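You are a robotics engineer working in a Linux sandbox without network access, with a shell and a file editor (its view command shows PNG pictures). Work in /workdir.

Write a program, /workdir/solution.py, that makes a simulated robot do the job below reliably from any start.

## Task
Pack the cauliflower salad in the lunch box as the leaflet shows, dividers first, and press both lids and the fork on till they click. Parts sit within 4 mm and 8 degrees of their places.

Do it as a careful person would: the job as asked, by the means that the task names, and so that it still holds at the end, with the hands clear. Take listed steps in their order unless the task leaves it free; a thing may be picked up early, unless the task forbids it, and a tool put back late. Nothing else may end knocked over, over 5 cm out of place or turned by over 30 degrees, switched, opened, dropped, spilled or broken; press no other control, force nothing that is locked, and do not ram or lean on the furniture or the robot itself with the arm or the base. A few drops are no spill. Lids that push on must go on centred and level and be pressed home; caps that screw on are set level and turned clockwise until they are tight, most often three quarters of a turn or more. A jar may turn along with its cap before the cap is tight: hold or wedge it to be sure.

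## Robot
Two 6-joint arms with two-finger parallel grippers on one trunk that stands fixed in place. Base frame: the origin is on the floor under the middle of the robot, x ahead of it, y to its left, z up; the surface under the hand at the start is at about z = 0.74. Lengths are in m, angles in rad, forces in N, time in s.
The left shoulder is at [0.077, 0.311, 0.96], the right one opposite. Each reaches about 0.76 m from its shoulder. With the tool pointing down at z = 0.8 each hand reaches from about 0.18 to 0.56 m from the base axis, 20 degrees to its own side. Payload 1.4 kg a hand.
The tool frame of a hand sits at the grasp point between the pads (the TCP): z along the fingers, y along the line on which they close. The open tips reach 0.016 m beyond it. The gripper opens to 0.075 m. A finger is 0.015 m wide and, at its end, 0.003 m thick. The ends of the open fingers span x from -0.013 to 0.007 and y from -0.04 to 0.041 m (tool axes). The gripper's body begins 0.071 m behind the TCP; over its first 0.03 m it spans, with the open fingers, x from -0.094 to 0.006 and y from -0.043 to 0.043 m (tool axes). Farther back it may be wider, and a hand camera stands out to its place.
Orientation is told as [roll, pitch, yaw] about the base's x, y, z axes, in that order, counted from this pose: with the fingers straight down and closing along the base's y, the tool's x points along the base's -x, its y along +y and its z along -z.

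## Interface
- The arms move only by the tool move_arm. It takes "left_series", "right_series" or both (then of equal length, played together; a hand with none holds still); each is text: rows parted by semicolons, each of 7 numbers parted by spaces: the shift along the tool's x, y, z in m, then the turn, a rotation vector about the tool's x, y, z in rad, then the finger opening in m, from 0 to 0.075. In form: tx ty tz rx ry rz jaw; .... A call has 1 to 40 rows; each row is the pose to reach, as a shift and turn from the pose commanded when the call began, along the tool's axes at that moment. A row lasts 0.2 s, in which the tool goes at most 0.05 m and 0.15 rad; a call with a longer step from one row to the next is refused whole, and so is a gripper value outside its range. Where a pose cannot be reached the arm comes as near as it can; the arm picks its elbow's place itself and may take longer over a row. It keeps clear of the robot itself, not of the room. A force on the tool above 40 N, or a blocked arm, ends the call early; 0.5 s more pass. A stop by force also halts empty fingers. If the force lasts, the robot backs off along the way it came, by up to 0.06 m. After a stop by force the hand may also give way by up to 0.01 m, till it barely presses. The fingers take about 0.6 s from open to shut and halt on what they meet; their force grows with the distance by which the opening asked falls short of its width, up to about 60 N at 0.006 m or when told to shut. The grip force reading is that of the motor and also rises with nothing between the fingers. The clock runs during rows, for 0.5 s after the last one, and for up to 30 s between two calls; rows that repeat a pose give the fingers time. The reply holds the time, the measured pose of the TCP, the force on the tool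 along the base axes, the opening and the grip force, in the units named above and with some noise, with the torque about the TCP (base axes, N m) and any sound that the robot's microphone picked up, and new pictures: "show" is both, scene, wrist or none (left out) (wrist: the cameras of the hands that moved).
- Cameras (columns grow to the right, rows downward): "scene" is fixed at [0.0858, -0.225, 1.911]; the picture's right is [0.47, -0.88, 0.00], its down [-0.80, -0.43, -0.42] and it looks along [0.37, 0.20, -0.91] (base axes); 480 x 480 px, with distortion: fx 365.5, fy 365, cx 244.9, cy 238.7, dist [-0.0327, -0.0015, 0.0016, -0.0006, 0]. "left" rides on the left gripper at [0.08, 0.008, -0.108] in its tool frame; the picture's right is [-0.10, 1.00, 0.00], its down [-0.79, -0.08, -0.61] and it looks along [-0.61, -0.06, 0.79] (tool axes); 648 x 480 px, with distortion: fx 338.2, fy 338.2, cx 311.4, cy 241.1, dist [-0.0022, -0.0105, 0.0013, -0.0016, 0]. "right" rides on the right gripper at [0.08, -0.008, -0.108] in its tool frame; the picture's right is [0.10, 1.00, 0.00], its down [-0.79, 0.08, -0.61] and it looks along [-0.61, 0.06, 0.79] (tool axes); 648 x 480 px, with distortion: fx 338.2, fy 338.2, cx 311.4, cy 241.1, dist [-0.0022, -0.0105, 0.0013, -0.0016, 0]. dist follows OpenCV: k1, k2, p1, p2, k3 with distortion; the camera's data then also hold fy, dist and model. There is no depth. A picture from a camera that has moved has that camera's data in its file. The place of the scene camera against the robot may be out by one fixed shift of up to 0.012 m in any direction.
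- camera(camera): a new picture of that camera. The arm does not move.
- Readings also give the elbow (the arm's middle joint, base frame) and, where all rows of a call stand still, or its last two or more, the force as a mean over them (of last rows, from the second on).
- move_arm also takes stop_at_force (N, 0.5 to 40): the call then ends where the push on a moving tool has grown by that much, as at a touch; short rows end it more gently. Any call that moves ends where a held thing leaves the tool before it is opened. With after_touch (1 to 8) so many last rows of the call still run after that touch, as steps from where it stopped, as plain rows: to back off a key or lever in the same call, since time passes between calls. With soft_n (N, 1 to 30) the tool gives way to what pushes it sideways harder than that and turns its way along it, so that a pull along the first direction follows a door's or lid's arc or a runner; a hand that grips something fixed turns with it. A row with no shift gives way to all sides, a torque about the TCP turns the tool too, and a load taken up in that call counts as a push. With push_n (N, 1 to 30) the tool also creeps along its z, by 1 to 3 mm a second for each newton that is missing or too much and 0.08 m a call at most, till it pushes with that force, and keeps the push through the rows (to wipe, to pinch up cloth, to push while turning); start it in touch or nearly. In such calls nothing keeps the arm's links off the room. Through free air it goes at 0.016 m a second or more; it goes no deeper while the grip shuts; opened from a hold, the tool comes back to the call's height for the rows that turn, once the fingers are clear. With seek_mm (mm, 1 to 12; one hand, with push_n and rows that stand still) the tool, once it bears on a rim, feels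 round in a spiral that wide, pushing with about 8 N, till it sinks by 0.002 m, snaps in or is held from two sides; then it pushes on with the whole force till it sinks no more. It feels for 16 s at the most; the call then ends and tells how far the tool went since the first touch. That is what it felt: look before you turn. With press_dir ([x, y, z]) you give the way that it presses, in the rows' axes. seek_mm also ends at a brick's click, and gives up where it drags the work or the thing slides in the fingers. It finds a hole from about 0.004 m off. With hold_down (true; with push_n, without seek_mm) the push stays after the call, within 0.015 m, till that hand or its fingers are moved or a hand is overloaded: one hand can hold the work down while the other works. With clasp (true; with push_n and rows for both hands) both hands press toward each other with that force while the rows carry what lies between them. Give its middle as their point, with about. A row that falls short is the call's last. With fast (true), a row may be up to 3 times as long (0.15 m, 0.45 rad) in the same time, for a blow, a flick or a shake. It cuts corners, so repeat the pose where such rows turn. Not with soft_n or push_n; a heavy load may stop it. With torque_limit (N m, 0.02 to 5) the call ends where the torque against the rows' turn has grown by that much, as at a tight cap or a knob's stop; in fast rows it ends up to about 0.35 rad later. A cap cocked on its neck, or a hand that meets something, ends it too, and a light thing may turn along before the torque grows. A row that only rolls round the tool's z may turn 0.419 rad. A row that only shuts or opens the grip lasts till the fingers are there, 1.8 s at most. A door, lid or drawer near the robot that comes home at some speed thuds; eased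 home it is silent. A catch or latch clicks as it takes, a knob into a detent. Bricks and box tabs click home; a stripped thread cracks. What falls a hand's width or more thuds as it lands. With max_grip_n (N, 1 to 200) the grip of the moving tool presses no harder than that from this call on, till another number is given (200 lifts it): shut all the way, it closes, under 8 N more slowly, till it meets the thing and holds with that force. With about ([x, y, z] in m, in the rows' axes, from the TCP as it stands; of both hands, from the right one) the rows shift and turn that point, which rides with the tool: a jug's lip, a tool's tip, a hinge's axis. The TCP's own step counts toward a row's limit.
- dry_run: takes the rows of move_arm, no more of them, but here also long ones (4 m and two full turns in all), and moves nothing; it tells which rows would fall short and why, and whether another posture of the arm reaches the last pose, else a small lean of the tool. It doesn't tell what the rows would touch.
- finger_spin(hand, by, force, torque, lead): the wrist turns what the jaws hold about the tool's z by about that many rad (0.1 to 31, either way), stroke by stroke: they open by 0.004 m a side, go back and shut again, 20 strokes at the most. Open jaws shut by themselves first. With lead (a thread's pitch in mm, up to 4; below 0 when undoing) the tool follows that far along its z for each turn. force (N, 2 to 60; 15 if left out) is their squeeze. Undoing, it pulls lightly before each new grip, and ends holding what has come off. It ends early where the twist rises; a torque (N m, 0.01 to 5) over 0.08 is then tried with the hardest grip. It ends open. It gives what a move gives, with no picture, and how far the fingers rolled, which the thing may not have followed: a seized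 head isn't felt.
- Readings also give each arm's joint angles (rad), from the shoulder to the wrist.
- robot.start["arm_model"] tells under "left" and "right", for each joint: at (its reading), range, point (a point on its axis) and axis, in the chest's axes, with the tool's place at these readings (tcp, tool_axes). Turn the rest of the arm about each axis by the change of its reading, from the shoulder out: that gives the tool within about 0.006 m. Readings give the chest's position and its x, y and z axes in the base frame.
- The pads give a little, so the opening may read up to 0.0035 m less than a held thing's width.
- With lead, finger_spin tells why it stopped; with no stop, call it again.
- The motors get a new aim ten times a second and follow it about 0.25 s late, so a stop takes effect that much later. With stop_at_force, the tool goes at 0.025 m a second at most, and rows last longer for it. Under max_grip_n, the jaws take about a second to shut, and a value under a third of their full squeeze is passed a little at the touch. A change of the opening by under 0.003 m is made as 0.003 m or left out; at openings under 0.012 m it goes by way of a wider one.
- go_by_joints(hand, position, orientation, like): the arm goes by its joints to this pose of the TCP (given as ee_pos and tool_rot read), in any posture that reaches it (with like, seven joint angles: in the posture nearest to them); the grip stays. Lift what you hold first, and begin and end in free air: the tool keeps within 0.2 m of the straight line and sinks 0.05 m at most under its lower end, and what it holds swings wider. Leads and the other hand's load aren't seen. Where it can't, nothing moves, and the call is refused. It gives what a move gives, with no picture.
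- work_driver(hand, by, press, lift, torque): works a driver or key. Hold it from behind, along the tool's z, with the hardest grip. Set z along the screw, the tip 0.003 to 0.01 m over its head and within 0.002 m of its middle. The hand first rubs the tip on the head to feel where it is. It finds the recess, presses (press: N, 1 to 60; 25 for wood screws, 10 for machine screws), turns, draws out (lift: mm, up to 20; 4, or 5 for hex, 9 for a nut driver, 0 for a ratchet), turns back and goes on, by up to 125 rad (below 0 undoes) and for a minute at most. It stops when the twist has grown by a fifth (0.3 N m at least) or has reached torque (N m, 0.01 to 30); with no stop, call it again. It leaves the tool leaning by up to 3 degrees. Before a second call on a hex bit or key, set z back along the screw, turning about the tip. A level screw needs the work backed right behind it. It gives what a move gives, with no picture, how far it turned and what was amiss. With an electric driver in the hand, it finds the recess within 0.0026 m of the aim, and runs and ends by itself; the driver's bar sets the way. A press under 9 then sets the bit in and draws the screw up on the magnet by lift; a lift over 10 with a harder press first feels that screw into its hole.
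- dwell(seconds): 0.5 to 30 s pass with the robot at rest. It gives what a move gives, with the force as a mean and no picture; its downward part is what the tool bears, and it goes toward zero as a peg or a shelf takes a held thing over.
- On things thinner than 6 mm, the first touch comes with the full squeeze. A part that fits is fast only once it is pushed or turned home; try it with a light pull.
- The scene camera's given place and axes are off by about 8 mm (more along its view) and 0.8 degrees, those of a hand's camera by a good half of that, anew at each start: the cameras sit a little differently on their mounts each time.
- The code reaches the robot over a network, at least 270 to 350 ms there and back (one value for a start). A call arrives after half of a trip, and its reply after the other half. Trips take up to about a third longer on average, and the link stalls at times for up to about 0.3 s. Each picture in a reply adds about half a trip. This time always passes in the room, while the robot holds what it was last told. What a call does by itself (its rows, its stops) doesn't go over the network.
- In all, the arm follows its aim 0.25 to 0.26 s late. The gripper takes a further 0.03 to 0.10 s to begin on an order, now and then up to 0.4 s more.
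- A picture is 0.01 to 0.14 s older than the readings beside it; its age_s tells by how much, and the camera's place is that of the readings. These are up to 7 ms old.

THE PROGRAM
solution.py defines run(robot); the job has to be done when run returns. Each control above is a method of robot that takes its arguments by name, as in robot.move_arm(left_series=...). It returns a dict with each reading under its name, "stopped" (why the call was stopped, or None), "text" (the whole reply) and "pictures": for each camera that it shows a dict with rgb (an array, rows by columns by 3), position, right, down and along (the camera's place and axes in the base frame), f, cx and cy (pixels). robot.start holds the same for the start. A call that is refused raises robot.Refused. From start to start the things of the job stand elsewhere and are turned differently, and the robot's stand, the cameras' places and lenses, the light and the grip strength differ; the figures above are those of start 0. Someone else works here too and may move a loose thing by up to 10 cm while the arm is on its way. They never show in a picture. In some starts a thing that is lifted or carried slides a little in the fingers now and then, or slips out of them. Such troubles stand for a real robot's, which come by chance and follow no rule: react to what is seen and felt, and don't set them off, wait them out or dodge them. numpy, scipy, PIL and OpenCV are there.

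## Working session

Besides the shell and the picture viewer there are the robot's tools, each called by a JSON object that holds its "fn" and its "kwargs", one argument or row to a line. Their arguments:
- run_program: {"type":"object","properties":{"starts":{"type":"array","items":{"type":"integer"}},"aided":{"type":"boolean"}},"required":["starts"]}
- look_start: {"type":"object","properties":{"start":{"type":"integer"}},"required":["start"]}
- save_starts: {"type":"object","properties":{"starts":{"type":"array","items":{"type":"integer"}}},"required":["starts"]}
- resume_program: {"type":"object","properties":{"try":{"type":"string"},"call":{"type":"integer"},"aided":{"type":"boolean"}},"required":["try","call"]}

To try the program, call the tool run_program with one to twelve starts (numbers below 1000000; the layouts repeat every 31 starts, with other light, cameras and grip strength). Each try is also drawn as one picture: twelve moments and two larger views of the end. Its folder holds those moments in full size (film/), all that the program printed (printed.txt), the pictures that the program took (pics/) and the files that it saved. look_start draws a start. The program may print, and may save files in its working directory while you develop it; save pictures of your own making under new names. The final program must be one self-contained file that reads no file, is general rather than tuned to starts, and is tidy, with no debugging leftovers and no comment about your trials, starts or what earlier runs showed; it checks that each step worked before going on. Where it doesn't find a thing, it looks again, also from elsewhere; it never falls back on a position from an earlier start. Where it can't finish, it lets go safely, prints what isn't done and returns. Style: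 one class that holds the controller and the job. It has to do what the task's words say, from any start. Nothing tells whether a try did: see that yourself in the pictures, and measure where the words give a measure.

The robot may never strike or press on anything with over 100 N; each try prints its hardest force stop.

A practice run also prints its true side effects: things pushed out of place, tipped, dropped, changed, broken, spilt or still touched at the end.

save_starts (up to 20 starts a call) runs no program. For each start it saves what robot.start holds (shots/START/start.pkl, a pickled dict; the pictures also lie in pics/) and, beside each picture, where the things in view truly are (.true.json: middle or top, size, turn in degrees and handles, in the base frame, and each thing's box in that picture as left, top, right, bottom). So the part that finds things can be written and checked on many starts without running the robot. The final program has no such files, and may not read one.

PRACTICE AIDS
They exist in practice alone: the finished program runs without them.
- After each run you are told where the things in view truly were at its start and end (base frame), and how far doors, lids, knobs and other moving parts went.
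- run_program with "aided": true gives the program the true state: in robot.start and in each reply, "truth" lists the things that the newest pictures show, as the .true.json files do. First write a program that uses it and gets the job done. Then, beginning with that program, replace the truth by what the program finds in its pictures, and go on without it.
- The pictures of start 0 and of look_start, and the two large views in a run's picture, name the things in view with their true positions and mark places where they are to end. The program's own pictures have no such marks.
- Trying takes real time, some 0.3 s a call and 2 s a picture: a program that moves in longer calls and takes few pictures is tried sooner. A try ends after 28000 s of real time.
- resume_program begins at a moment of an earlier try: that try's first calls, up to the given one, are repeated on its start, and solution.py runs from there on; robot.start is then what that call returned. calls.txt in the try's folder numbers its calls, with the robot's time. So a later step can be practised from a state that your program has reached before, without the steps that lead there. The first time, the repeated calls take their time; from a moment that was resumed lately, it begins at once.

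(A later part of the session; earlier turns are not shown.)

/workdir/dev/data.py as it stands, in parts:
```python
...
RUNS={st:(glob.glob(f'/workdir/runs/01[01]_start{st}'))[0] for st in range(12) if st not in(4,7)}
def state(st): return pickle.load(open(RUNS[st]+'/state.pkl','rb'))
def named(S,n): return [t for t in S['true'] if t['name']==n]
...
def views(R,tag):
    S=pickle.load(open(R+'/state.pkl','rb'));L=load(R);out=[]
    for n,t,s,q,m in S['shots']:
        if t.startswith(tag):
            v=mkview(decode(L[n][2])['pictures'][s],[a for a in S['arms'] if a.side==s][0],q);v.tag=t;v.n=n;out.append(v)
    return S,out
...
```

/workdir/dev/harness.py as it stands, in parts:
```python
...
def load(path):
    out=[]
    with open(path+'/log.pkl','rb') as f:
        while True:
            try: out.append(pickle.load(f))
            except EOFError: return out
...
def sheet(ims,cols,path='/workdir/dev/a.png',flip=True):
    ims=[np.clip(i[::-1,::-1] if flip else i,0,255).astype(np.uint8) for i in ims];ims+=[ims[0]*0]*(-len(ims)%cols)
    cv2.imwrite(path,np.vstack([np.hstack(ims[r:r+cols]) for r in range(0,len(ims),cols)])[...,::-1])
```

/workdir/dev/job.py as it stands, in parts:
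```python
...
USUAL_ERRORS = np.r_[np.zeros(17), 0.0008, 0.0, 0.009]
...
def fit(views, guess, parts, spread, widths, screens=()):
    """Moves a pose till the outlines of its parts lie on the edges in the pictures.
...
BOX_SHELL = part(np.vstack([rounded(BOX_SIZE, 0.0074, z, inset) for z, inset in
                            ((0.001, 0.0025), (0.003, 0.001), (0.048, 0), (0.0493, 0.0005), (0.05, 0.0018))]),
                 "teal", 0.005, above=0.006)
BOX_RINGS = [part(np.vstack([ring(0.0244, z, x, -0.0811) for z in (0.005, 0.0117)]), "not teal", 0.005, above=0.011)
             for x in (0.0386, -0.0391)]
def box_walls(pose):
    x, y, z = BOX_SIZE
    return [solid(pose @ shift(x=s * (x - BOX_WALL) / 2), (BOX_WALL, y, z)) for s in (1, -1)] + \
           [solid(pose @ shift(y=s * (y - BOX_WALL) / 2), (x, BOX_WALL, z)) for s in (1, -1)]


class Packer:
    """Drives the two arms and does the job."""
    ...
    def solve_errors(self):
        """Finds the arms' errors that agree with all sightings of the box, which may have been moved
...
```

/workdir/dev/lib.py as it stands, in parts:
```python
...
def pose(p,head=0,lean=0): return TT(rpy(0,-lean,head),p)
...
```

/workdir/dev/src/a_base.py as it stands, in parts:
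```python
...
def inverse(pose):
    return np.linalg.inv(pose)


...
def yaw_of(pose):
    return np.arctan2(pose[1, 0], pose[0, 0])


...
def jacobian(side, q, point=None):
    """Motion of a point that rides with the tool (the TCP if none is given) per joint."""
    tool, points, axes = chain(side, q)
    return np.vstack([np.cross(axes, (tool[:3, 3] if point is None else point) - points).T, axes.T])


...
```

```bash
cd /workdir; cat dev/src/d_ctrl.py
```

```text
class Packer:
    """Drives the two arms and does the job."""

    def __init__(self, robot):
        self.robot = robot
        self.arms = [self.new_arm(side, robot.start) for side in ("left", "right")]
        self.left, self.right = self.arms
        self.box = None
        self.room = []
        self.things = []
        self.sightings = []
        self.heard = ""

    # ------------------------------------------------------------------------------ moving

    @staticmethod
    def new_arm(side, reply):
        q, picture = read_joints(side, reply), reply["pictures"][side]
        axes = Rotation.from_matrix(np.c_[picture["right"], picture["down"], picture["along"]]).as_matrix()
        return Record(side=side, q=q, aim=q.copy(), lag=FRICTION_LAG.copy(), jaw=OPEN, width=OPEN, force=np.zeros(3),
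                      mount=inverse(forward(side, q)) @ frame(axes, picture["position"]),
                      errors=USUAL_ERRORS.copy(), tips=None, gain=np.ones(3), held=None, grip=None)

    @staticmethod
    def tool(arm):
        return true_tool(arm.side, arm.errors, arm.q)

    @staticmethod
    def joints(arm, tools):
        """The joint readings at which the tool truly has these poses."""
        q = backward(arm.side, inverse(stand_error(arm.side, arm.errors)) @ tools)
        return q - joint_errors(arm.errors, q - arm.errors[:6])

    def reach(self, arm, tools):
        """How far each pose keeps the joints from their limits; negative where it is out of reach."""
        q = self.joints(arm, tools)
        room = np.minimum(q + FRICTION_LAG[0] - JOINT_LOW, JOINT_HIGH - q - FRICTION_LAG[1])
        return np.nan_to_num(room.min(-1), nan=-1.0) - 0.02

    def play(self, arm, aims, jaws, **options):
        """Sends commanded joint angles as rows and takes in the reply. Tells why it stopped, if it did."""
        rows, last = [], arm.aim
        for aim, jaw in zip(aims, np.broadcast_to(jaws, len(aims))):
            step = offset(forward(arm.side, aim), forward(arm.side, last))
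            count = int(max(length(step[:3]) / 0.045, length(step[3:]) / 0.135)) + 1
            rows += [(last + (aim - last) * k / count, jaw) for k in range(1, count + 1)]
            last = aim
        for first in range(0, len(rows), 40):
            batch = rows[first:first + 40]
            steps = inverse(forward(arm.side, arm.aim)) @ forward(arm.side, np.array([aim for aim, _ in batch]))
            numbers = np.c_[offset(steps, np.eye(4)), [jaw for _, jaw in batch]]
            series = "; ".join(" ".join(f"{n:.6f}" for n in row) for row in numbers)
            reply = self.robot.move_arm(**{arm.side + "_series": series}, **options)
            arm.aim, arm.jaw = batch[-1]
            self.take_in(arm, reply)
            if reply["stopped"]:
                return reply["stopped"]
        return None

    def take_in(self, arm, reply):
        arm.motor = read_joints(arm.side, reply)
        arm.q = np.clip(arm.q, arm.motor - BACKLASH, arm.motor + BACKLASH)
        arm.width = reply[arm.side + "_gripper_width"]
        arm.force = np.array(reply.get(arm.side + "_mean force", reply[arm.side + "_ft_force"]))
        self.heard += reply["text"]

    def follow(self, arm, goals, **options):
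        """Moves through joint angles, leading each joint by the lag that its friction causes."""
        aims, anchor, way, run = [], arm.q, np.zeros(6), np.zeros(6)
        lead = np.clip(arm.aim - arm.q, *(0.8 * arm.lag))
        for goal in goals:
            step = np.where(np.abs(goal - anchor) > 0.0006, goal - anchor, 0)
            run = np.where(step * way < 0, 0, run) + step
            way = np.where(step == 0, way, np.sign(step))
            wanted = np.where(way == 0, lead, np.where(way > 0, arm.lag[1], arm.lag[0]))
            if not aims and np.abs(wanted - lead).max() > 0.01:
                aims.append(anchor + 0.1 * lead + 0.9 * wanted)
            lead, anchor = wanted, anchor + step
            aims.append(anchor + lead)
        stopped = self.play(arm, aims + aims[-1:] * 2, arm.jaw, **options)
        if not stopped:
            arm.q = np.where(np.abs(run) > 0.015, arm.motor - way * BACKLASH, arm.q)
        return stopped

    def drive(self, arm, path, **options):
        return self.follow(arm, self.joints(arm, path), **options)

    def fine_step(self, arm, goal, lever):
        """The best change of the joints toward a pose. A joint sticks and slips in a very small
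        step, so each one either stays or makes a fair step, and the others make up for it."""
        full = self.joints(arm, goal) - arm.q
        rows = jacobian(arm.side, arm.q + full / 2) * np.array([1, 1, 0.6, lever, lever, lever])[:, None]
        best, best_cost = np.zeros(6), length(rows @ full)
        for moving in grid(*[(0, 1)] * 6)[1:].astype(bool):
            step = np.zeros(6)
            step[moving] = np.linalg.lstsq(rows[:, moving], rows @ full, rcond=None)[0]
            scatter = np.where(np.abs(step) < 0.015, 0.003, 0.0015) * moving
            cost = np.hypot(length(rows @ (full - step)), np.linalg.norm(rows * scatter))
            if cost < best_cost and np.abs(step[moving]).min() > 0.004:
                best, best_cost = step, cost
        return best

    def creep(self, arm, goal, lever=0.07, free=True, **options):
        """A short, exact move at a steady pace; lever weighs turns against shifts. In free air it
        also learns the joints' lags. Tells whether anything was left to do."""
        step = self.fine_step(arm, goal, lever)
        if not step.any():
            return False
        count = int(np.abs(step).max() / 0.014) + 1
        stopped = self.follow(arm, arm.q + step * np.arange(1, count + 1)[:, None] / count, **options)
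        if free and not stopped:
            for joint in np.nonzero(step)[0]:
                way, gain = int(step[joint] > 0), 0.6 if abs(step[joint]) > 0.015 else 0.25
                arm.lag[way, joint] += gain * np.clip(arm.aim[joint] - arm.q[joint] - arm.lag[way, joint], -0.01, 0.01)
        return True

    def settle(self, arm, goal, lever=0.07):
        for _ in range(4):
            if not self.creep(arm, goal, lever):
                break

    def set_jaw(self, arm, jaw, **options):
        self.play(arm, [arm.aim] * 3, np.clip(jaw, 0, OPEN), **options)

    # ------------------------------------------------------------------------------ keeping clear

    def obstacles(self, skip=()):
        blocks = self.room + (box_walls(self.box) if self.box is not None else [])
        return blocks + [block for thing in self.things if not any(thing is other for other in skip)
                         for block in solids_of(thing)]

    def clearance(self, tools, points, blocks, most=0.05):
        """For each tool pose the least distance of these points of the hand from the table and the solids."""
        world = apply(tools, points)
        doubt = 0.004 * ramp(-points[:, 2], 0.03, 0.06)
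        least = np.minimum(world[..., 2] - TABLE, most + doubt)
        for block in blocks:
            extent = np.abs(block.pose[:3, :3]) @ block.half + most
            near = (np.abs(world - block.pose[:3, 3]) < extent).all(-1)
            least[near] = np.minimum(least[near], distance(world[near], block))
        return (least - doubt).min(-1)

    def route(self, arm, goal, margin):
        """Tool poses to the goal that keep the hand and its load clear, by way of two corners if need be."""
        start = self.tool(arm)
        points = hand_points(max(arm.width, 0.02))
        if arm.held:
            points = np.vstack([points, apply(inverse(arm.grip), arm.held.kind.edges)])
        blocks = self.obstacles([arm.held])
        margin = min(margin, *(0.8 * self.clearance(np.array([start, goal]), points, blocks)))
        step, turn = (0.02, 0.07) if arm.held else (0.03, 0.09)
        detours = [[]]
        for back, rise in sorted(grid([0, 0.04, 0.08, 0.13, 0.2], [0, 0.03, 0.07]), key=length)[1:]:
            top, front = max(start[2, 3], goal[2, 3]) + rise, max(start[0, 3], goal[0, 3]) - back
            corners = [frame(end[:3, :3], (min(end[0, 3], front), end[1, 3], top)) for end in (start, goal)]
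            detours += [corners, corners[:1], corners[1:]]
        best, best_room = None, -np.inf
        for corners in detours:
            stops = [start] + corners + [goal]
            path = np.vstack([line(a, b, step, turn) for a, b in zip(stops, stops[1:])])
            if self.reach(arm, path).min() < -0.015 or np.abs(np.diff(self.joints(arm, path), axis=0)).max(initial=0) > 0.35:
                continue
            room = self.clearance(path, points, blocks).min()
            if room >= margin:
                return path
            if room > best_room:
                best, best_room = path, room
        return best if best_room > margin / 2 else None

    def travel(self, arm, goal, margin=0.015):
        """Goes to a pose through free air. Tells whether it got there."""
        path = self.route(arm, goal, margin)
        return path is not None and not self.drive(arm, path)

    def park(self, arm):
        sign = 1 if arm.side == "left" else -1
        self.travel(arm, frame(attitude(sign * 0.6, 0.25), (0.25, sign * 0.45, 0.97)))

    # ------------------------------------------------------------------------------ looking

    def look(self, arm):
        """A picture from the arm's camera."""
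        picture = self.robot.camera(camera=arm.side)["pictures"][arm.side]
        image = picture["rgb"].astype(np.float32) * arm.gain.astype(np.float32)
        view = Record(arm=arm, q=arm.q, image=image, colours={}, gripper=gripper_mask(image),
                      focal=np.array([picture["f"], picture.get("fy", picture["f"])]),
                      centre=np.array([picture["cx"], picture["cy"]]), dist=np.array(picture.get("dist", np.zeros(5))))
        view.pose = self.camera_pose(arm, arm.errors, arm.q)
        return view

    @staticmethod
    def camera_pose(arm, errors, q):
        return true_tool(arm.side, errors, q) @ true_mount(arm.mount, errors)

    def viewpoints(self, arm, target, ranges, margin, rolls=(0.0,), depression=0.33):
        """Free tool poses from which the target shows in the part of the picture that the gripper leaves free."""
        bearing = np.arctan2(*(target - SHOULDER[arm.side])[1::-1])
        heading, lean, roll, far = grid(bearing + np.arange(-1.2, 1.21, 0.2), np.arange(-0.15, 0.8, 0.15), rolls, ranges).T
        mount = true_mount(arm.mount, arm.errors)
        aim = mount[:3, 3] + far[:, None] * (mount[:3, :3] @ unit(np.array([0, -depression, 1])))
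        rot = attitude(heading, lean, roll)
        tools = frame(rot, target - np.einsum("nij,nj->ni", rot, aim))
        tools = tools[self.reach(arm, tools) > 0.03]
        return tools[self.clearance(tools, hand_points(OPEN), self.obstacles(), margin + 0.01) > margin]

    def look_at(self, arm, target, far, lean=0.1, heading=None, margin=0.02):
        """Takes a picture of a place, from about that far and with about that attitude."""
        tools = self.viewpoints(arm, target, far * np.array([1, 1.15, 1.35]), margin)
        if heading is None:
            heading = np.arctan2(*(target - SHOULDER[arm.side])[1::-1]) / 2
        cost = [length((angles_of(tool)[:2] - (heading, lean)) * (0.5, 1))
                + 4 * abs(length((tool @ arm.mount)[:3, 3] - target) - far) for tool in tools]
        for index in np.argsort(cost)[:6]:
            if self.travel(arm, tools[index], margin):
                return self.look(arm)
        return None

    # ------------------------------------------------------------------------------ calibration

    def find_box(self, view):
        """The box by this view alone, from the largest filled patches of its colour."""
        filled = cv2.morphologyEx((colour(view, "teal") > 0.5).astype(np.uint8), cv2.MORPH_CLOSE, disc(3))
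        finds = []
        for pixels in blobs(cv2.morphologyEx(filled, cv2.MORPH_OPEN, disc(4)), 3000)[:2]:
            middle, _, degrees = cv2.minAreaRect(np.float32(on_height(view, pixels[::7], TABLE + 0.03)[:, :2]))
            yaw = (np.radians(degrees) + np.pi / 4) % (np.pi / 2) - np.pi / 4
            turns = (0, np.pi) if self.box is None else (np.pi * (self.box[0, 0] < 0),)
            finds += [self.fit_box(view, level(*middle, TABLE, yaw + turn)) for turn in turns]
        best = max(finds, key=lambda found: found.share, default=None)
        return best if best and best.share > 0.7 and best.seen > 0.4 else None

    @staticmethod
    def fit_box(view, guess):
        spread = [0.02] * 3 + [0.07] * 3
        rough = fit([view], guess, [BOX_SHELL], spread, (60, 40, 25, 12, 6)).pose
        return fit([view], rough, [BOX_SHELL] + BOX_RINGS, spread, (5, 3, 3), box_walls(rough))

    def add_sighting(self, view, found):
        """Keeps where a camera saw the box, weighted by the fit and by the play of the joints. One
        that disagrees with the others shows that the box was moved, or else is thrown away."""
        play = jacobian(view.arm.side, view.q, found.pose[:3, 3]) * 0.0014
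        weight = np.linalg.cholesky(np.linalg.inv(2 * np.linalg.inv(found.information) + play @ play.T)).T
        stay = self.sightings[-1].stay if self.sightings else 0
        sighting = Record(view=view, box=inverse(view.pose) @ found.pose, weight=weight, stay=stay, guess=found.pose)
        before = [arm.errors for arm in self.arms], self.box
        self.sightings.append(sighting)
        for _ in range(2):
            if self.solve_errors() < 6:
                return True
            (self.left.errors, self.right.errors), self.box = before
            sighting.stay += 1
        self.sightings.pop()
        return False

    def solve_errors(self):
        """Finds the arms' errors that agree with all sightings of the box, which may have been moved
        between stays, and with the fingertips' places in the pictures. Tells the last misfit."""
        size = len(USUAL_ERRORS)
        firsts = {sighting.stay: sighting.guess for sighting in self.sightings}

        def misfits(x):
            out, stays = [], x[2 * size:].reshape(-1, 3)
            boxes = frame(about(2, stays[:, 2]), np.c_[stays[:, :2], np.full(len(stays), TABLE)])
            for arm, errors in zip(self.arms, x[:2 * size].reshape(2, -1)):
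                own = [s for s in self.sightings if s.view.arm is arm]
                out.append((errors - USUAL_ERRORS) / ERROR_SPREAD)
                if own:
                    seen = self.camera_pose(arm, errors, np.array([s.view.q for s in own])) @ np.array([s.box for s in own])
                    gaps = offset(seen, boxes[[s.stay for s in own]])
                    for sighting, gap in zip(own, gaps):
                        sighting.misfit = sighting.weight @ gap
                        out.append(sighting.misfit)
                if arm.tips is not None:
                    tips = (FINGERTIP + (0, OPEN / 2, 0)) * np.array([[1, -1, 1], [1, 1, 1]])
                    pixels = lens(own[0].view, apply(inverse(true_mount(arm.mount, errors)), tips))
                    out.append((pixels - arm.tips).ravel() / 0.4)
            return np.concatenate(out)

        start = np.r_[self.left.errors, self.right.errors, np.ravel([(*p[:2, 3], yaw_of(p)) for p in firsts.values()])]
        result = least_squares(misfits, start, loss="soft_l1", f_scale=3, x_scale=0.01, ftol=1e-4, max_nfev=25)
        self.left.errors, self.right.errors = result.x[:2 * size].reshape(2, -1)
        self.box = level(*result.x[-3:-1], TABLE, result.x[-1])
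        for sighting in self.sightings:
            sighting.view.pose = self.camera_pose(sighting.view.arm, sighting.view.arm.errors, sighting.view.q)
        return np.abs(self.sightings[-1].misfit).max()

    def calibrate(self, arm, count=12):
        """Looks at the box from postures that differ as much as they can."""
        visited, views = [], []
        for _ in range(count + 6):
            margin = 0.06 if len(views) < 2 else 0.03
            tools = self.viewpoints(arm, self.box[:3, 3] + 0.025 * UP, (0.23, 0.27, 0.32), margin, (-0.45, -0.2, 0, 0.2, 0.45))
            q = self.joints(arm, tools)
            spread = length(q[:, None] - np.array(visited)).min(1) if views else -length(q - np.median(q, 0))
            if visited and not views:
                spread[length(q[:, None] - np.array(visited)).min(1) < 0.3] = -np.inf
            visited.append(q[spread.argmax()])
            if not self.travel(arm, tools[spread.argmax()], margin):
                continue
            view = self.look(arm)
            found = self.fit_box(view, self.box)
            if found.share < 0.75 or found.seen < 0.4:
                found = self.find_box(view)
            if found and self.add_sighting(view, found):
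                views.append(view)
            if len(views) == count:
                break
        arm.tips = fingertip_pixels(views)
        self.solve_errors()

    def locate_box(self):
        """First sight of the box, and a cautious guess at the leaflet behind it."""
        for y in (-0.08, -0.2, 0.03):
            self.travel(self.right, frame(attitude(0.2, 0.25), (0.37, y, 1.0)))
            found = self.find_box(self.look(self.right))
            if found:
                x, y = found.pose[:2, 3]
                self.box = level(x, y, TABLE, yaw_of(found.pose))
                self.room = [solid(frame(about(1, 0.15), (x + 0.15, y, TABLE)), (0.1, 2.0, 0.6)),
                             solid(shift(x, y, TABLE), (1.0, 2.0, 0.05))]
                return True
        return False
```

```bash
cd /workdir; cat dev/harness.py dev/data.py dev/s14.py; cat solution.py
```

```text
"""Development only: records every call, and keeps checkpoints for resume_program."""
import pickle,sys,os,time,traceback,cv2,numpy as np
np.set_printoptions(precision=4,suppress=True,linewidth=170)
class Rec:
    def __init__(s,robot):
        s.r=robot;s.Refused=robot.Refused;s.start=robot.start;s.n=0;s.f=open('log.pkl','wb');s.truth=robot.start.get('truth');s.put('start',{},robot.start);s.last=robot.start
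    def put(s,name,kw,r):
        r=dict(r);r['pictures']={k:{**p,'rgb':cv2.imencode('.png',p['rgb'],[cv2.IMWRITE_PNG_COMPRESSION,1])[1]} for k,p in (r.get('pictures') or {}).items()}
        pickle.dump((name,kw,r),s.f);s.f.flush()
    def __getattr__(s,name):
        def call(**kw):
            r=getattr(s.r,name)(**kw);s.n+=1;s.put(name,kw,r);s.last=r
            if r.get('truth'): s.truth=r['truth']
            if r.get('stopped') or 'reach' in r['text']: print('   !',s.n,name,r.get('stopped'),[l for l in r['text'].split('\n') if not l.startswith(('left_','right_','chest','time'))])
            return r
        return call
def load(path):
    out=[]
    with open(path+'/log.pkl','rb') as f:
        while True:
            try: out.append(pickle.load(f))
            except EOFError: return out
def decode(r):
    r=dict(r);r['pictures']={k:{**p,'rgb':cv2.imdecode(p['rgb'],1)} for k,p in r['pictures'].items()};return r
class Replay:
    def __init__(s,path,at=0): s.L=load(path);s.start=decode(s.L[0][2]);s.n=at;s.Refused=KeyError;s.truth=None
    def __getattr__(s,name):
        def call(**kw):
            s.n+=1;assert s.L[s.n][0]==name,(s.n,name,s.L[s.n][0]);r=decode(s.L[s.n][2]);s.truth=r.get('truth') or s.truth;s.last=r;return r
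        return call
def sheet(ims,cols,path='/workdir/dev/a.png',flip=True):
    ims=[np.clip(i[::-1,::-1] if flip else i,0,255).astype(np.uint8) for i in ims];ims+=[ims[0]*0]*(-len(ims)%cols)
    cv2.imwrite(path,np.vstack([np.hstack(ims[r:r+cols]) for r in range(0,len(ims),cols)])[...,::-1])
from job import *
from harness import *
import glob
RUNS={st:(glob.glob(f'/workdir/runs/01[01]_start{st}'))[0] for st in range(12) if st not in(4,7)}
def state(st): return pickle.load(open(RUNS[st]+'/state.pkl','rb'))
def named(S,n): return [t for t in S['true'] if t['name']==n]
def mkview(pic,arm,q):
    im=pic['rgb'].astype(np.float32)
    return Record(arm=arm,q=q,image=im,pose=Packer.camera_pose(arm,arm.errors,q),focal=np.array([pic['f'],pic['fy']]),centre=np.array([pic['cx'],pic['cy']]),dist=np.array(pic['dist']),colours={},gripper=gripper_mask(im))
def views(R,tag):
    S=pickle.load(open(R+'/state.pkl','rb'));L=load(R);out=[]
    for n,t,s,q,m in S['shots']:
        if t.startswith(tag):
            v=mkview(decode(L[n][2])['pictures'][s],[a for a in S['arms'] if a.side==s][0],q);v.tag=t;v.n=n;out.append(v)
    return S,out
def crop(v,centre,size=(100,75),sc=4,pts=(),img=None,cols=((255,0,255),(255,255,0),(0,0,255),(255,0,0))):
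    c=np.rint(project(v,np.array(centre)[None])[0]-np.array(size)/2) if len(centre)==3 else np.rint(np.array(centre)-np.array(size)/2)
    M=np.array([[sc,0,(-c[0]+.5)*sc-.5],[0,sc,(-c[1]+.5)*sc-.5]])
    im=cv2.warpAffine(np.clip(v.image if img is None else img,0,255).astype(np.uint8),M,(size[0]*sc,size[1]*sc),flags=cv2.INTER_CUBIC)
    if im.ndim==2: im=np.dstack([im]*3)
    for P,col in zip(pts,cols*9):
        if len(P)==0: continue
        for u in (project(v,P) if P.shape[1]==3 else P):
            x,y=np.rint(M@np.r_[u,1]).astype(int)
            if 0<=x<im.shape[1] and 0<=y<im.shape[0]: cv2.circle(im,(int(x),int(y)),1,col,-1)
    return im
from data import *
print(forward('left',MIDDLE)[:3].round(3))
SI=pickle.load(open('/workdir/dev/sight.pkl','rb'));bad=[]
for st in RUNS:
    S,V=views(RUNS[st],'cal');p=Packer.__new__(Packer);p.arms=S['arms'];p.left,p.right=p.arms
    p.sightings=[Record(view=[v for v in V if v.n==s[7]][0],box=s[2],weight=s[3],stay=0,guess=S['box'],share=s[5],seen=s[6]) for s in SI[st]]
    p.solve_errors();t=named(S,'lunch box')[0]
    print(st,((p.box[:2,3]-t['centre'][:2])*1e3).round(1),(np.degrees(yaw_of(p.box))-90-t['yaw']).round(1),[np.r_[a.errors[6:9]*1e3,np.degrees(a.errors[9:11])].round(1).tolist() for a in p.arms],[(s.view.n,round(s.share,2).item(),round(s.seen,2).item(),abs(s.misfit).max().round().item()) for s in p.sightings if abs(s.misfit).max()>4.5])
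    for s in p.sightings:
        if abs(s.misfit).max()>4.5:
            v=s.view;bad.append(crop(v,(324,240),(648,480),1,[outline(v,apply(v.pose@s.box,BOX_SHELL.corners),.003)[0],outline(v,apply(p.box,BOX_SHELL.corners),.003)[0]])[:330])
sheet(bad[:9],3)
import sys; sys.path.insert(0,'/workdir/dev')
from job import *
from harness import *
class Dev(Packer):
    def follow(self,arm,goals,**k):
        q0=arm.q.copy();r=super().follow(arm,goals,**k)
        self.moves.append((self.robot.n,self.tag,arm.side,np.array(goals),q0,arm.q.copy(),arm.aim.copy(),arm.force.copy()))
        return r
    def look(self,arm):
        v=super().look(arm);self.shots.append((self.robot.n,self.tag,arm.side,arm.q.copy(),arm.motor.copy()));self.note();return v
    def note(self):
        for t in self.robot.truth or []:
            if not any(u['name']==t['name'] and np.allclose(u['centre'],t['centre'],atol=.002) for u in self.true): self.true.append(t)
def run(robot):
    p=Dev(Rec(robot));p.moves=[];p.shots=[];p.tag='first';t=time.time();p.true=[];p.note();p.errs=[]
    try:
        p.park(p.left);p.locate_box()
        p.tag='cal'
        p.calibrate(p.right,14);p.park(p.right)
        p.calibrate(p.left,14)
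        tb=[t for t in p.true if t['name']=='lunch box'][0]
        print('misfit',np.std([s.misfit for s in p.sightings]).round(2),'stays',p.sightings[-1].stay,len(p.sightings),'box err',((p.box[:2,3]-tb['centre'][:2])*1e3).round(1),(np.degrees(yaw_of(p.box))-90-tb['yaw']).round(1),int(time.time()-t))
        p.tag='survey';bx,by=p.box[:2,3]
        for dx,dy in((-.12,.1),(.08,.22),(.08,.42),(-.1,.45),(-.1,.25)):
            if p.look_at(p.left,np.array([bx+dx,by+dy,TABLE]),.28,.1) is None: print('no view',dx,dy)
        p.tag='leaf'
        for dy in(.25,.1):
            p.travel(p.left,frame(attitude(-.2,.9),(bx-.06,by+dy,.98)));p.look(p.left)
        p.room=[solid(frame(about(1,.15),(bx+.15,by,TABLE)),(.1,.47,.32)),solid(shift(bx+.24,by,TABLE),(.1,2,1)),solid(shift(bx,by,TABLE),(1,2,.045))]
        a=p.left
        for t in list(p.true):
            if t['size'][0]>.06: continue
            c=np.array(t['centre']);b=np.arctan2(c[1]-.3,c[0]-.06)
            H=grid(b+np.array([0,.3,-.3,.6,-.6]),np.arange(.25,.85,.05));T=frame(attitude(*H.T),c+.07*UP)
            ok=(p.reach(a,T)>.02)&(p.reach(a,raised(T,.045))>0)&(p.clearance(T,hand_points(OPEN),p.obstacles())>.008)
            if not ok.any(): print('no hover',t['name'],c);continue
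            T=T[ok][np.argmin((H[:,1]+.3*abs(H[:,0]-b))[ok])];p.tag='move'
            if not p.travel(a,raised(T,.045)): print('no route',c);continue
            p.tag='creep';e=[]
            for h in(.025,.012,0):
                p.creep(a,raised(T,h));d=offset(p.tool(a),raised(T,h));e.append(np.r_[about(2,-b)@d[:3],d[3:]])
            p.errs.append(e);p.tag='hover '+t['name'];p.look(a)
        e=np.array(p.errs)*1e3;print('creep rms',np.sqrt((e**2).mean(0))[:,:3].round(1).tolist(),'max',np.abs(e).max(0)[2].round(1))
        p.tag='move';p.park(p.left);p.tag='leaf'
        for dy in(-.1,-.25):
            p.travel(p.right,frame(attitude(.2,.9),(bx-.06,by+dy,.98)));p.look(p.right)
        p.tag='survey'
        for dx,dy in((.06,-.33),(-.1,-.27),(-.13,-.05)):
            if p.look_at(p.right,np.array([bx+dx,by+dy,TABLE]),.28,.1) is None: print('no view',dx,dy)
        for t in list(p.true):
            if t['name'] in('lunch box lid','picnic fork','divider'):
                p.tag='near '+t['name'];p.look_at(p.right,np.array(t['centre']),.17,.2,heading=1.3 if t['name']!='lunch box lid' else 0,margin=.012)
        p.tag='move';p.park(p.right)
    finally:
        pickle.dump(dict(moves=p.moves,shots=p.shots,arms=p.arms,box=p.box,true=p.true,errs=p.errs,sight=[(s.view.arm.side,s.view.q,s.box,s.weight,s.stay) for s in p.sightings]),open('state.pkl','wb'))
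```

```bash
cd /workdir; ls; ls runs; ls runs/010_start0; cat dev/layouts.json | python -c "
import json,sys
L=json.load(sys.stdin)
print(type(L))
for t in (L['0'] if isinstance(L,dict) else L[0]): print(t)
"
```

```text
dev
pics
runs
shots
solution.py
start0
002_start1
003_start1
004_start11
004_start4
004_start9
005_start9
006_start4
006_start9
007_start4
007_start9
008_start9
009_start1
010_start0
010_start2
011_start1
011_start10
011_start11
011_start3
011_start4
011_start5
011_start6
011_start7
011_start8
011_start9
calls.txt
film
film.png
log.pkl
pics
printed.txt
solution.py
state.pkl
<class 'dict'>
{'name': 'lunch box', 'centre': [0.498, -0.164, 0.765], 'size': [0.236, 0.162, 0.05], 'yaw': -95.0, 'tilt': 0, 'foot_top_z': [0.74, 0.79], 'box': [271, 237, 332, 315]}
{'name': 'divider', 'centre': [0.393, -0.415, 0.767], 'size': [0.155, 0.003, 0.044], 'yaw': -89.0, 'tilt': 0, 'foot_top_z': [0.745, 0.789], 'box': [323, 327, 374, 353]}
{'name': 'divider', 'centre': [0.437, -0.414, 0.767], 'size': [0.155, 0.003, 0.044], 'yaw': -89.0, 'tilt': 0, 'foot_top_z': [0.745, 0.789], 'box': [328, 314, 378, 339]}
{'name': 'raw floret', 'centre': [0.479, 0.011, 0.757], 'size': [0.041, 0.039, 0.034], 'yaw': 40.0, 'tilt': 0, 'foot_top_z': [0.74, 0.774], 'box': [234, 251, 244, 262]}
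{'name': 'raw floret', 'centre': [0.44, 0.287, 0.765], 'size': [0.041, 0.039, 0.034], 'yaw': -91.0, 'tilt': 0, 'foot_top_z': [0.748, 0.782], 'box': [159, 225, 171, 237]}
{'name': 'raw floret', 'centre': [0.376, 0.167, 0.757], 'size': [0.041, 0.039, 0.034], 'yaw': -109.0, 'tilt': 0, 'foot_top_z': [0.74, 0.774], 'box': [179, 257, 190, 268]}
{'name': 'raw floret', 'centre': [0.499, 0.384, 0.757], 'size': [0.041, 0.039, 0.034], 'yaw': 34.0, 'tilt': 0, 'foot_top_z': [0.74, 0.774], 'box': [146, 202, 157, 213]}
{'name': 'raw floret', 'centre': [0.548, 0.207, 0.765], 'size': [0.041, 0.039, 0.034], 'yaw': 98.0, 'tilt': 0, 'foot_top_z': [0.748, 0.782], 'box': [195, 212, 206, 222]}
{'name': 'raw floret', 'centre': [0.38, 0.013, 0.757], 'size': [0.041, 0.039, 0.034], 'yaw': -163.0, 'tilt': 0, 'foot_top_z': [0.74, 0.774], 'box': [219, 275, 231, 288]}
{'name': 'cucumber chunk', 'centre': [0.639, 0.375, 0.752], 'size': [0.042, 0.042, 0.024], 'yaw': -89.0, 'tilt': 0, 'foot_top_z': [0.74, 0.764], 'box': [169, 175, 181, 188]}
{'name': 'cucumber chunk', 'centre': [0.668, 0.284, 0.759], 'size': [0.042, 0.042, 0.024], 'yaw': -31.0, 'tilt': 22, 'foot_top_z': [0.737, 0.781], 'box': [194, 179, 206, 190]}
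{'name': 'cucumber chunk', 'centre': [0.624, 0.131, 0.76], 'size': [0.042, 0.042, 0.024], 'yaw': -28.0, 'tilt': 0, 'foot_top_z': [0.748, 0.772], 'box': [224, 204, 236, 217]}
{'name': 'sweet corn cup', 'centre': [0.362, 0.094, 0.759], 'size': [0.053, 0.053, 0.038], 'yaw': 11.0, 'tilt': 0, 'foot_top_z': [0.74, 0.778], 'box': [193, 266, 209, 283]}
{'name': 'dressing pot', 'centre': [0.349, 0.385, 0.758], 'size': [0.045, 0.045, 0.037], 'yaw': -80.0, 'tilt': 0, 'foot_top_z': [0.74, 0.777], 'box': [119, 234, 135, 249]}
{'name': 'dressing pot lid', 'centre': [0.367, 0.252, 0.746], 'size': [0.052, 0.052, 0.012], 'yaw': -86.0, 'tilt': 0, 'foot_top_z': [0.74, 0.752], 'box': [155, 248, 171, 262]}
{'name': 'lunch box lid', 'centre': [0.584, -0.487, 0.754], 'size': [0.244, 0.17, 0.029], 'yaw': -90.0, 'tilt': 0, 'foot_top_z': [0.74, 0.769], 'box': [344, 261, 431, 339]}
```

View /workdir/start0/pics/000_scene.png

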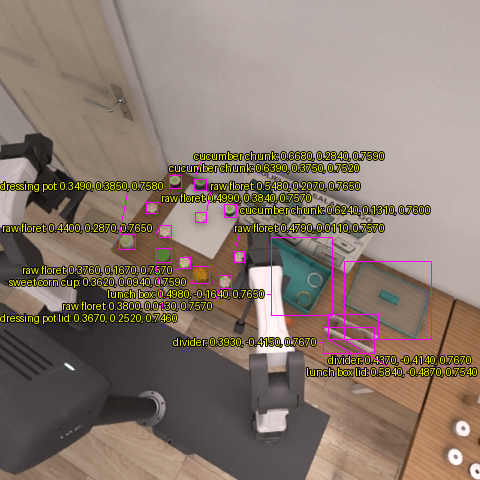

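```bash
cd /workdir; cat > dev/s15.py <<'E'
from data import *
SI=pickle.load(open('/workdir/dev/sight.pkl','rb'))
for st in RUNS:
    S,V=views(RUNS[st],'cal');p=Packer.__new__(Packer);p.arms=S['arms'];p.left,p.right=p.arms
    for a in p.arms: a.errors=USUAL_ERRORS.copy()
    p.sightings=[Record(view=[v for v in V if v.n==s[7]][0],box=s[2],weight=s[3],stay=0,guess=S['box'],share=s[5],seen=s[6]) for s in SI[st]]
    p.solve_errors();p.solve_errors()
    # refit from the calibrated prediction
    for it in range(2):
        keep=[]
        for s in p.sightings:
            v=s.view
            f=fit([v],p.box,[BOX_SHELL]+BOX_RINGS,[.02]*3+[.07]*3,(8,5,3,3),box_walls(p.box))
            play = jacobian(v.arm.side, v.q, f.pose[:3, 3]) * 0.0014
            s.weight = np.linalg.cholesky(np.linalg.inv(2 * np.linalg.inv(f.information) + play @ play.T)).T
            s.box=inverse(v.pose)@f.pose;s.share=f.share
        p.solve_errors()
    t=named(S,'lunch box')[0]
    print(st,((p.box[:2,3]-t['centre'][:2])*1e3).round(1),(np.degrees(yaw_of(p.box))-90-t['yaw']).round(1),np.std([s.misfit for s in p.sightings]).round(2),max(abs(s.misfit).max() for s in p.sightings).round(1),[np.r_[a.errors[6:9]*1e3,np.degrees(a.errors[9:11])].round(1).tolist() for a in p.arms])
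    S['box']=p.box;pickle.dump(S,open(RUNS[st]+'/state.pkl','wb'))
ims=[]
for st in (0,3,8):
    S,V=views(RUNS[st],'near');print([v.tag for v in V]);ims+=[v.image for v in V][:4]
sheet([i[:360] for i in ims],3)
E
OMP_NUM_THREADS=1 python dev/s15.py
```

```text
0 [-1.9 -0.7] -0.3 1.7 11.7 [[1.3, 1.0, -5.6, -0.1, -1.5], [-1.3, -1.0, -1.0, 0.1, -0.3]]
1 [ 0.9 -0.5] -0.0 1.04 3.5 [[-0.2, 1.2, -1.3, 0.2, -0.4], [0.2, -1.2, -1.0, -0.2, -0.4]]
2 [0.4 1.3] -0.1 0.93 3.4 [[0.6, 1.1, -2.0, -0.0, -0.6], [-0.6, -1.1, -0.4, 0.3, -0.3]]
3 [ 1.3 -0.7] -0.7 1.34 4.9 [[0.1, 1.9, -6.5, -0.2, -1.0], [-0.1, -1.9, -3.4, -0.1, -0.8]]
5 [-0.4 -0.6] -0.0 1.04 3.2 [[1.1, -0.1, -4.6, 0.0, -0.9], [-1.1, 0.1, -4.0, -0.2, -0.9]]
6 [-0.9 -1.7] -0.1 1.0 3.2 [[0.0, 1.4, -0.9, -0.1, -0.3], [-0.0, -1.4, -0.0, -0.2, -0.3]]
8 [-0.1 -1.4] -0.1 1.11 3.9 [[-0.5, 1.3, -2.8, -0.1, -0.5], [0.5, -1.3, -3.2, -0.2, -0.9]]
9 [ 0.5 -1.4] -0.5 1.31 8.3 [[0.2, 0.2, -2.8, -0.4, -0.5], [-0.2, -0.2, -1.6, -0.4, -0.4]]
10 [ 0.5 -0.3] -0.5 1.08 3.2 [[0.3, 0.8, -1.7, -0.0, -0.3], [-0.3, -0.8, -2.7, -0.0, -0.7]]
11 [-0.9 -0.6] -0.3 1.15 5.5 [[0.8, -0.0, -1.9, 0.2, -0.7], [-0.8, 0.0, -1.2, -0.3, -0.6]]
['near divider', 'near divider', 'near lunch box lid']
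['near divider', 'near divider', 'near lunch box lid', 'near picnic fork']
['near divider', 'near divider', 'near lunch box lid']
```

View /workdir/dev/a.png

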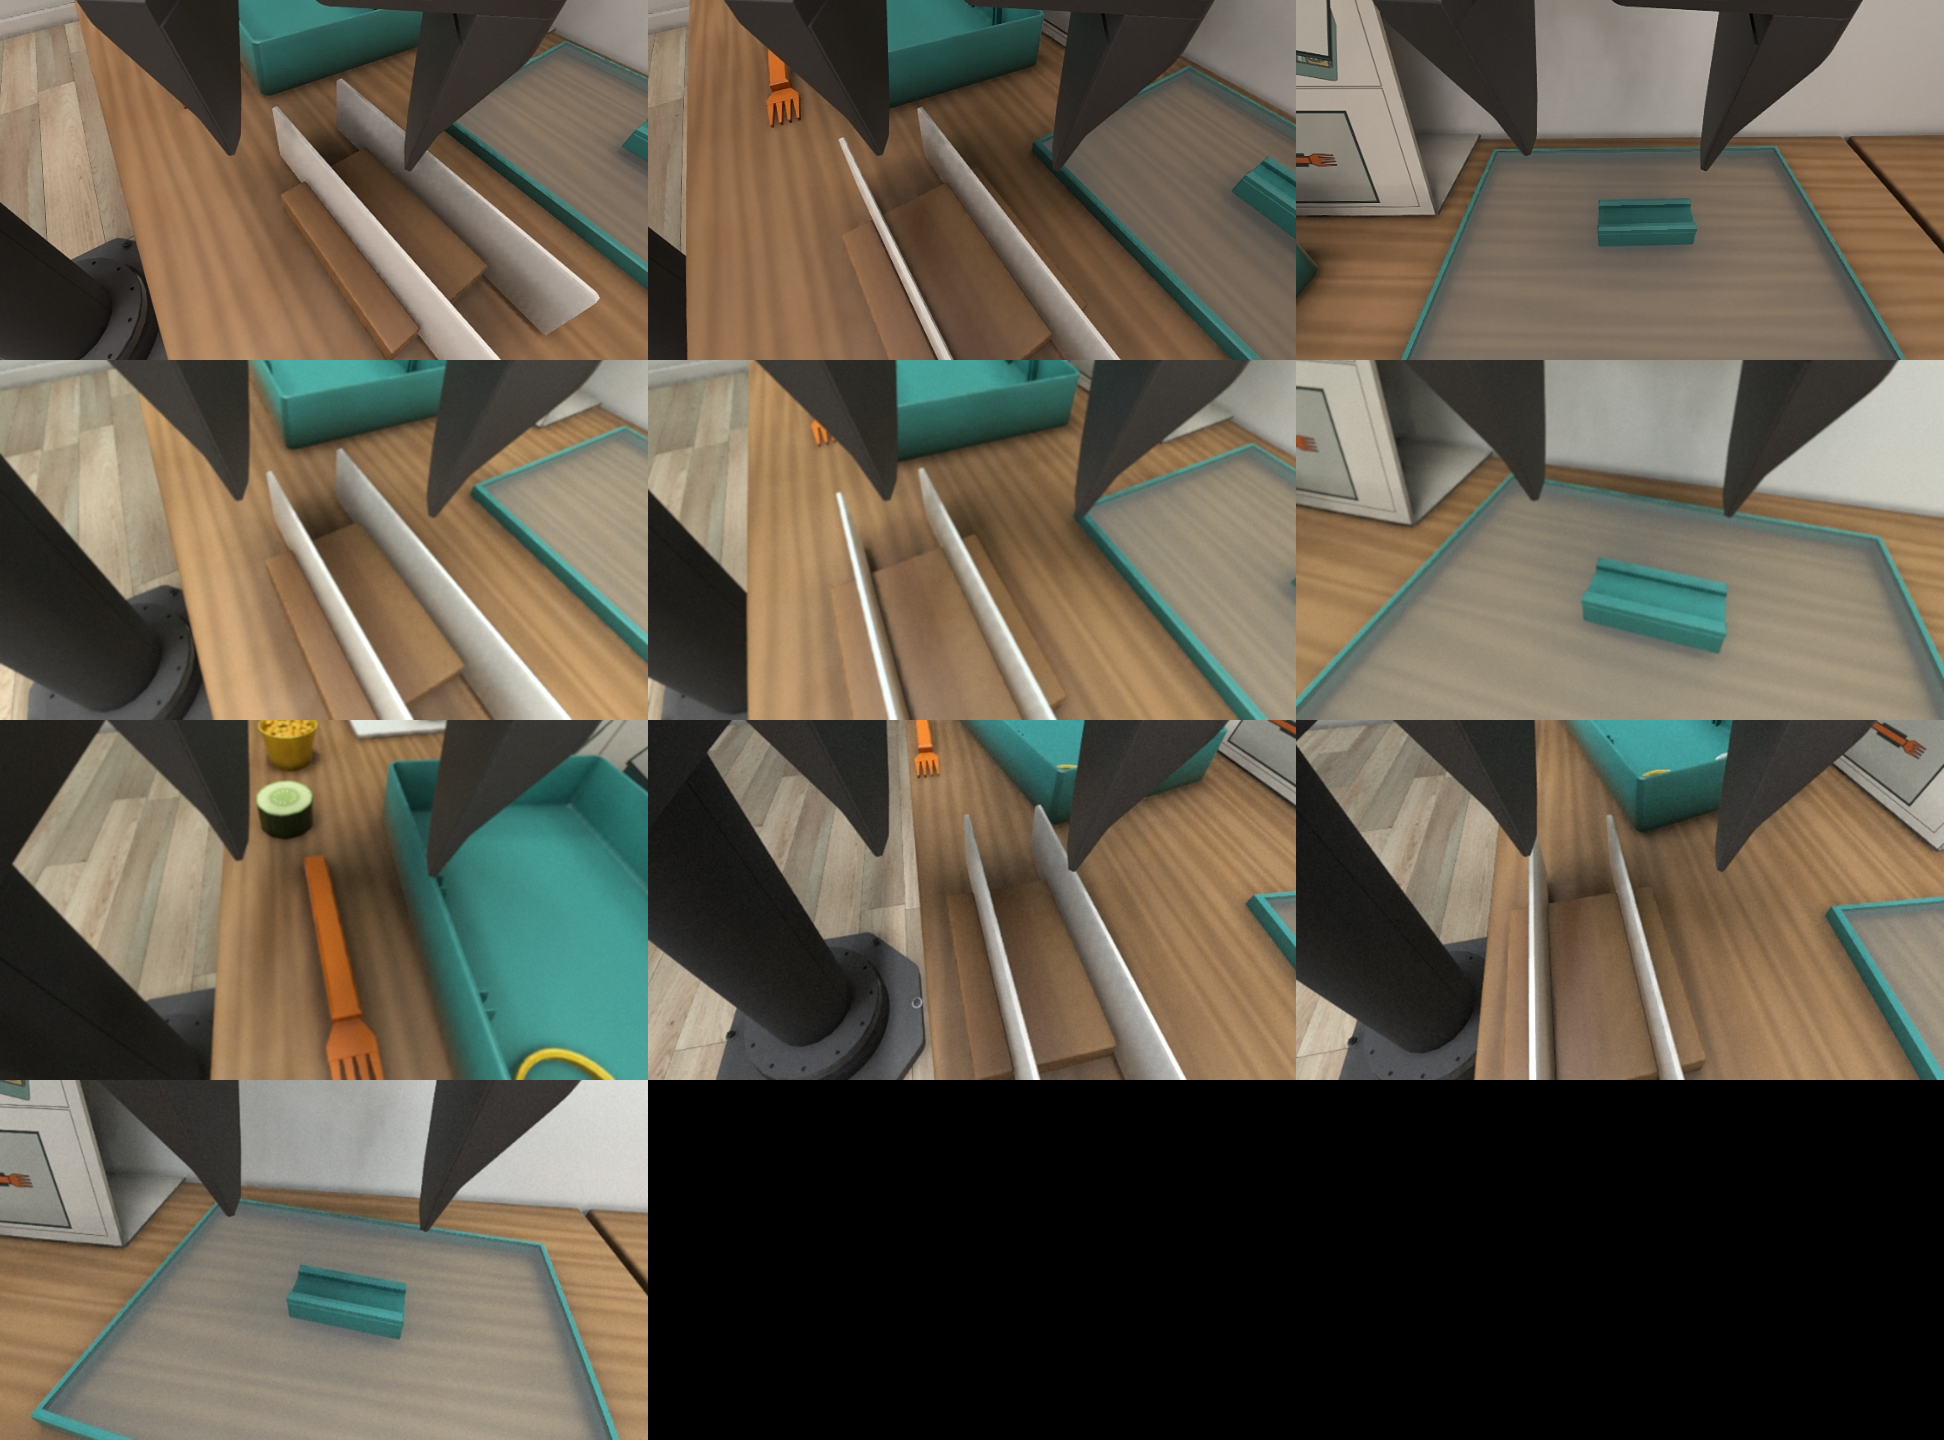

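```bash
cd /workdir; cat > dev/s16.py <<'E'
from data import *
ims=[]
for st in RUNS:
    S,V=views(RUNS[st],'survey');V=[v for v in V if v.arm.side=='left'];print(st,len(V));ims+=[V[1].image,V[-1].image]
sheet([cv2.resize(i[:400],None,fx=.72,fy=.72,interpolation=cv2.INTER_AREA) for i in ims],4)
E
OMP_NUM_THREADS=1 python dev/s16.py
```

```text
0 5
1 5
2 5
3 5
5 5
6 5
8 5
9 5
10 5
11 5
```

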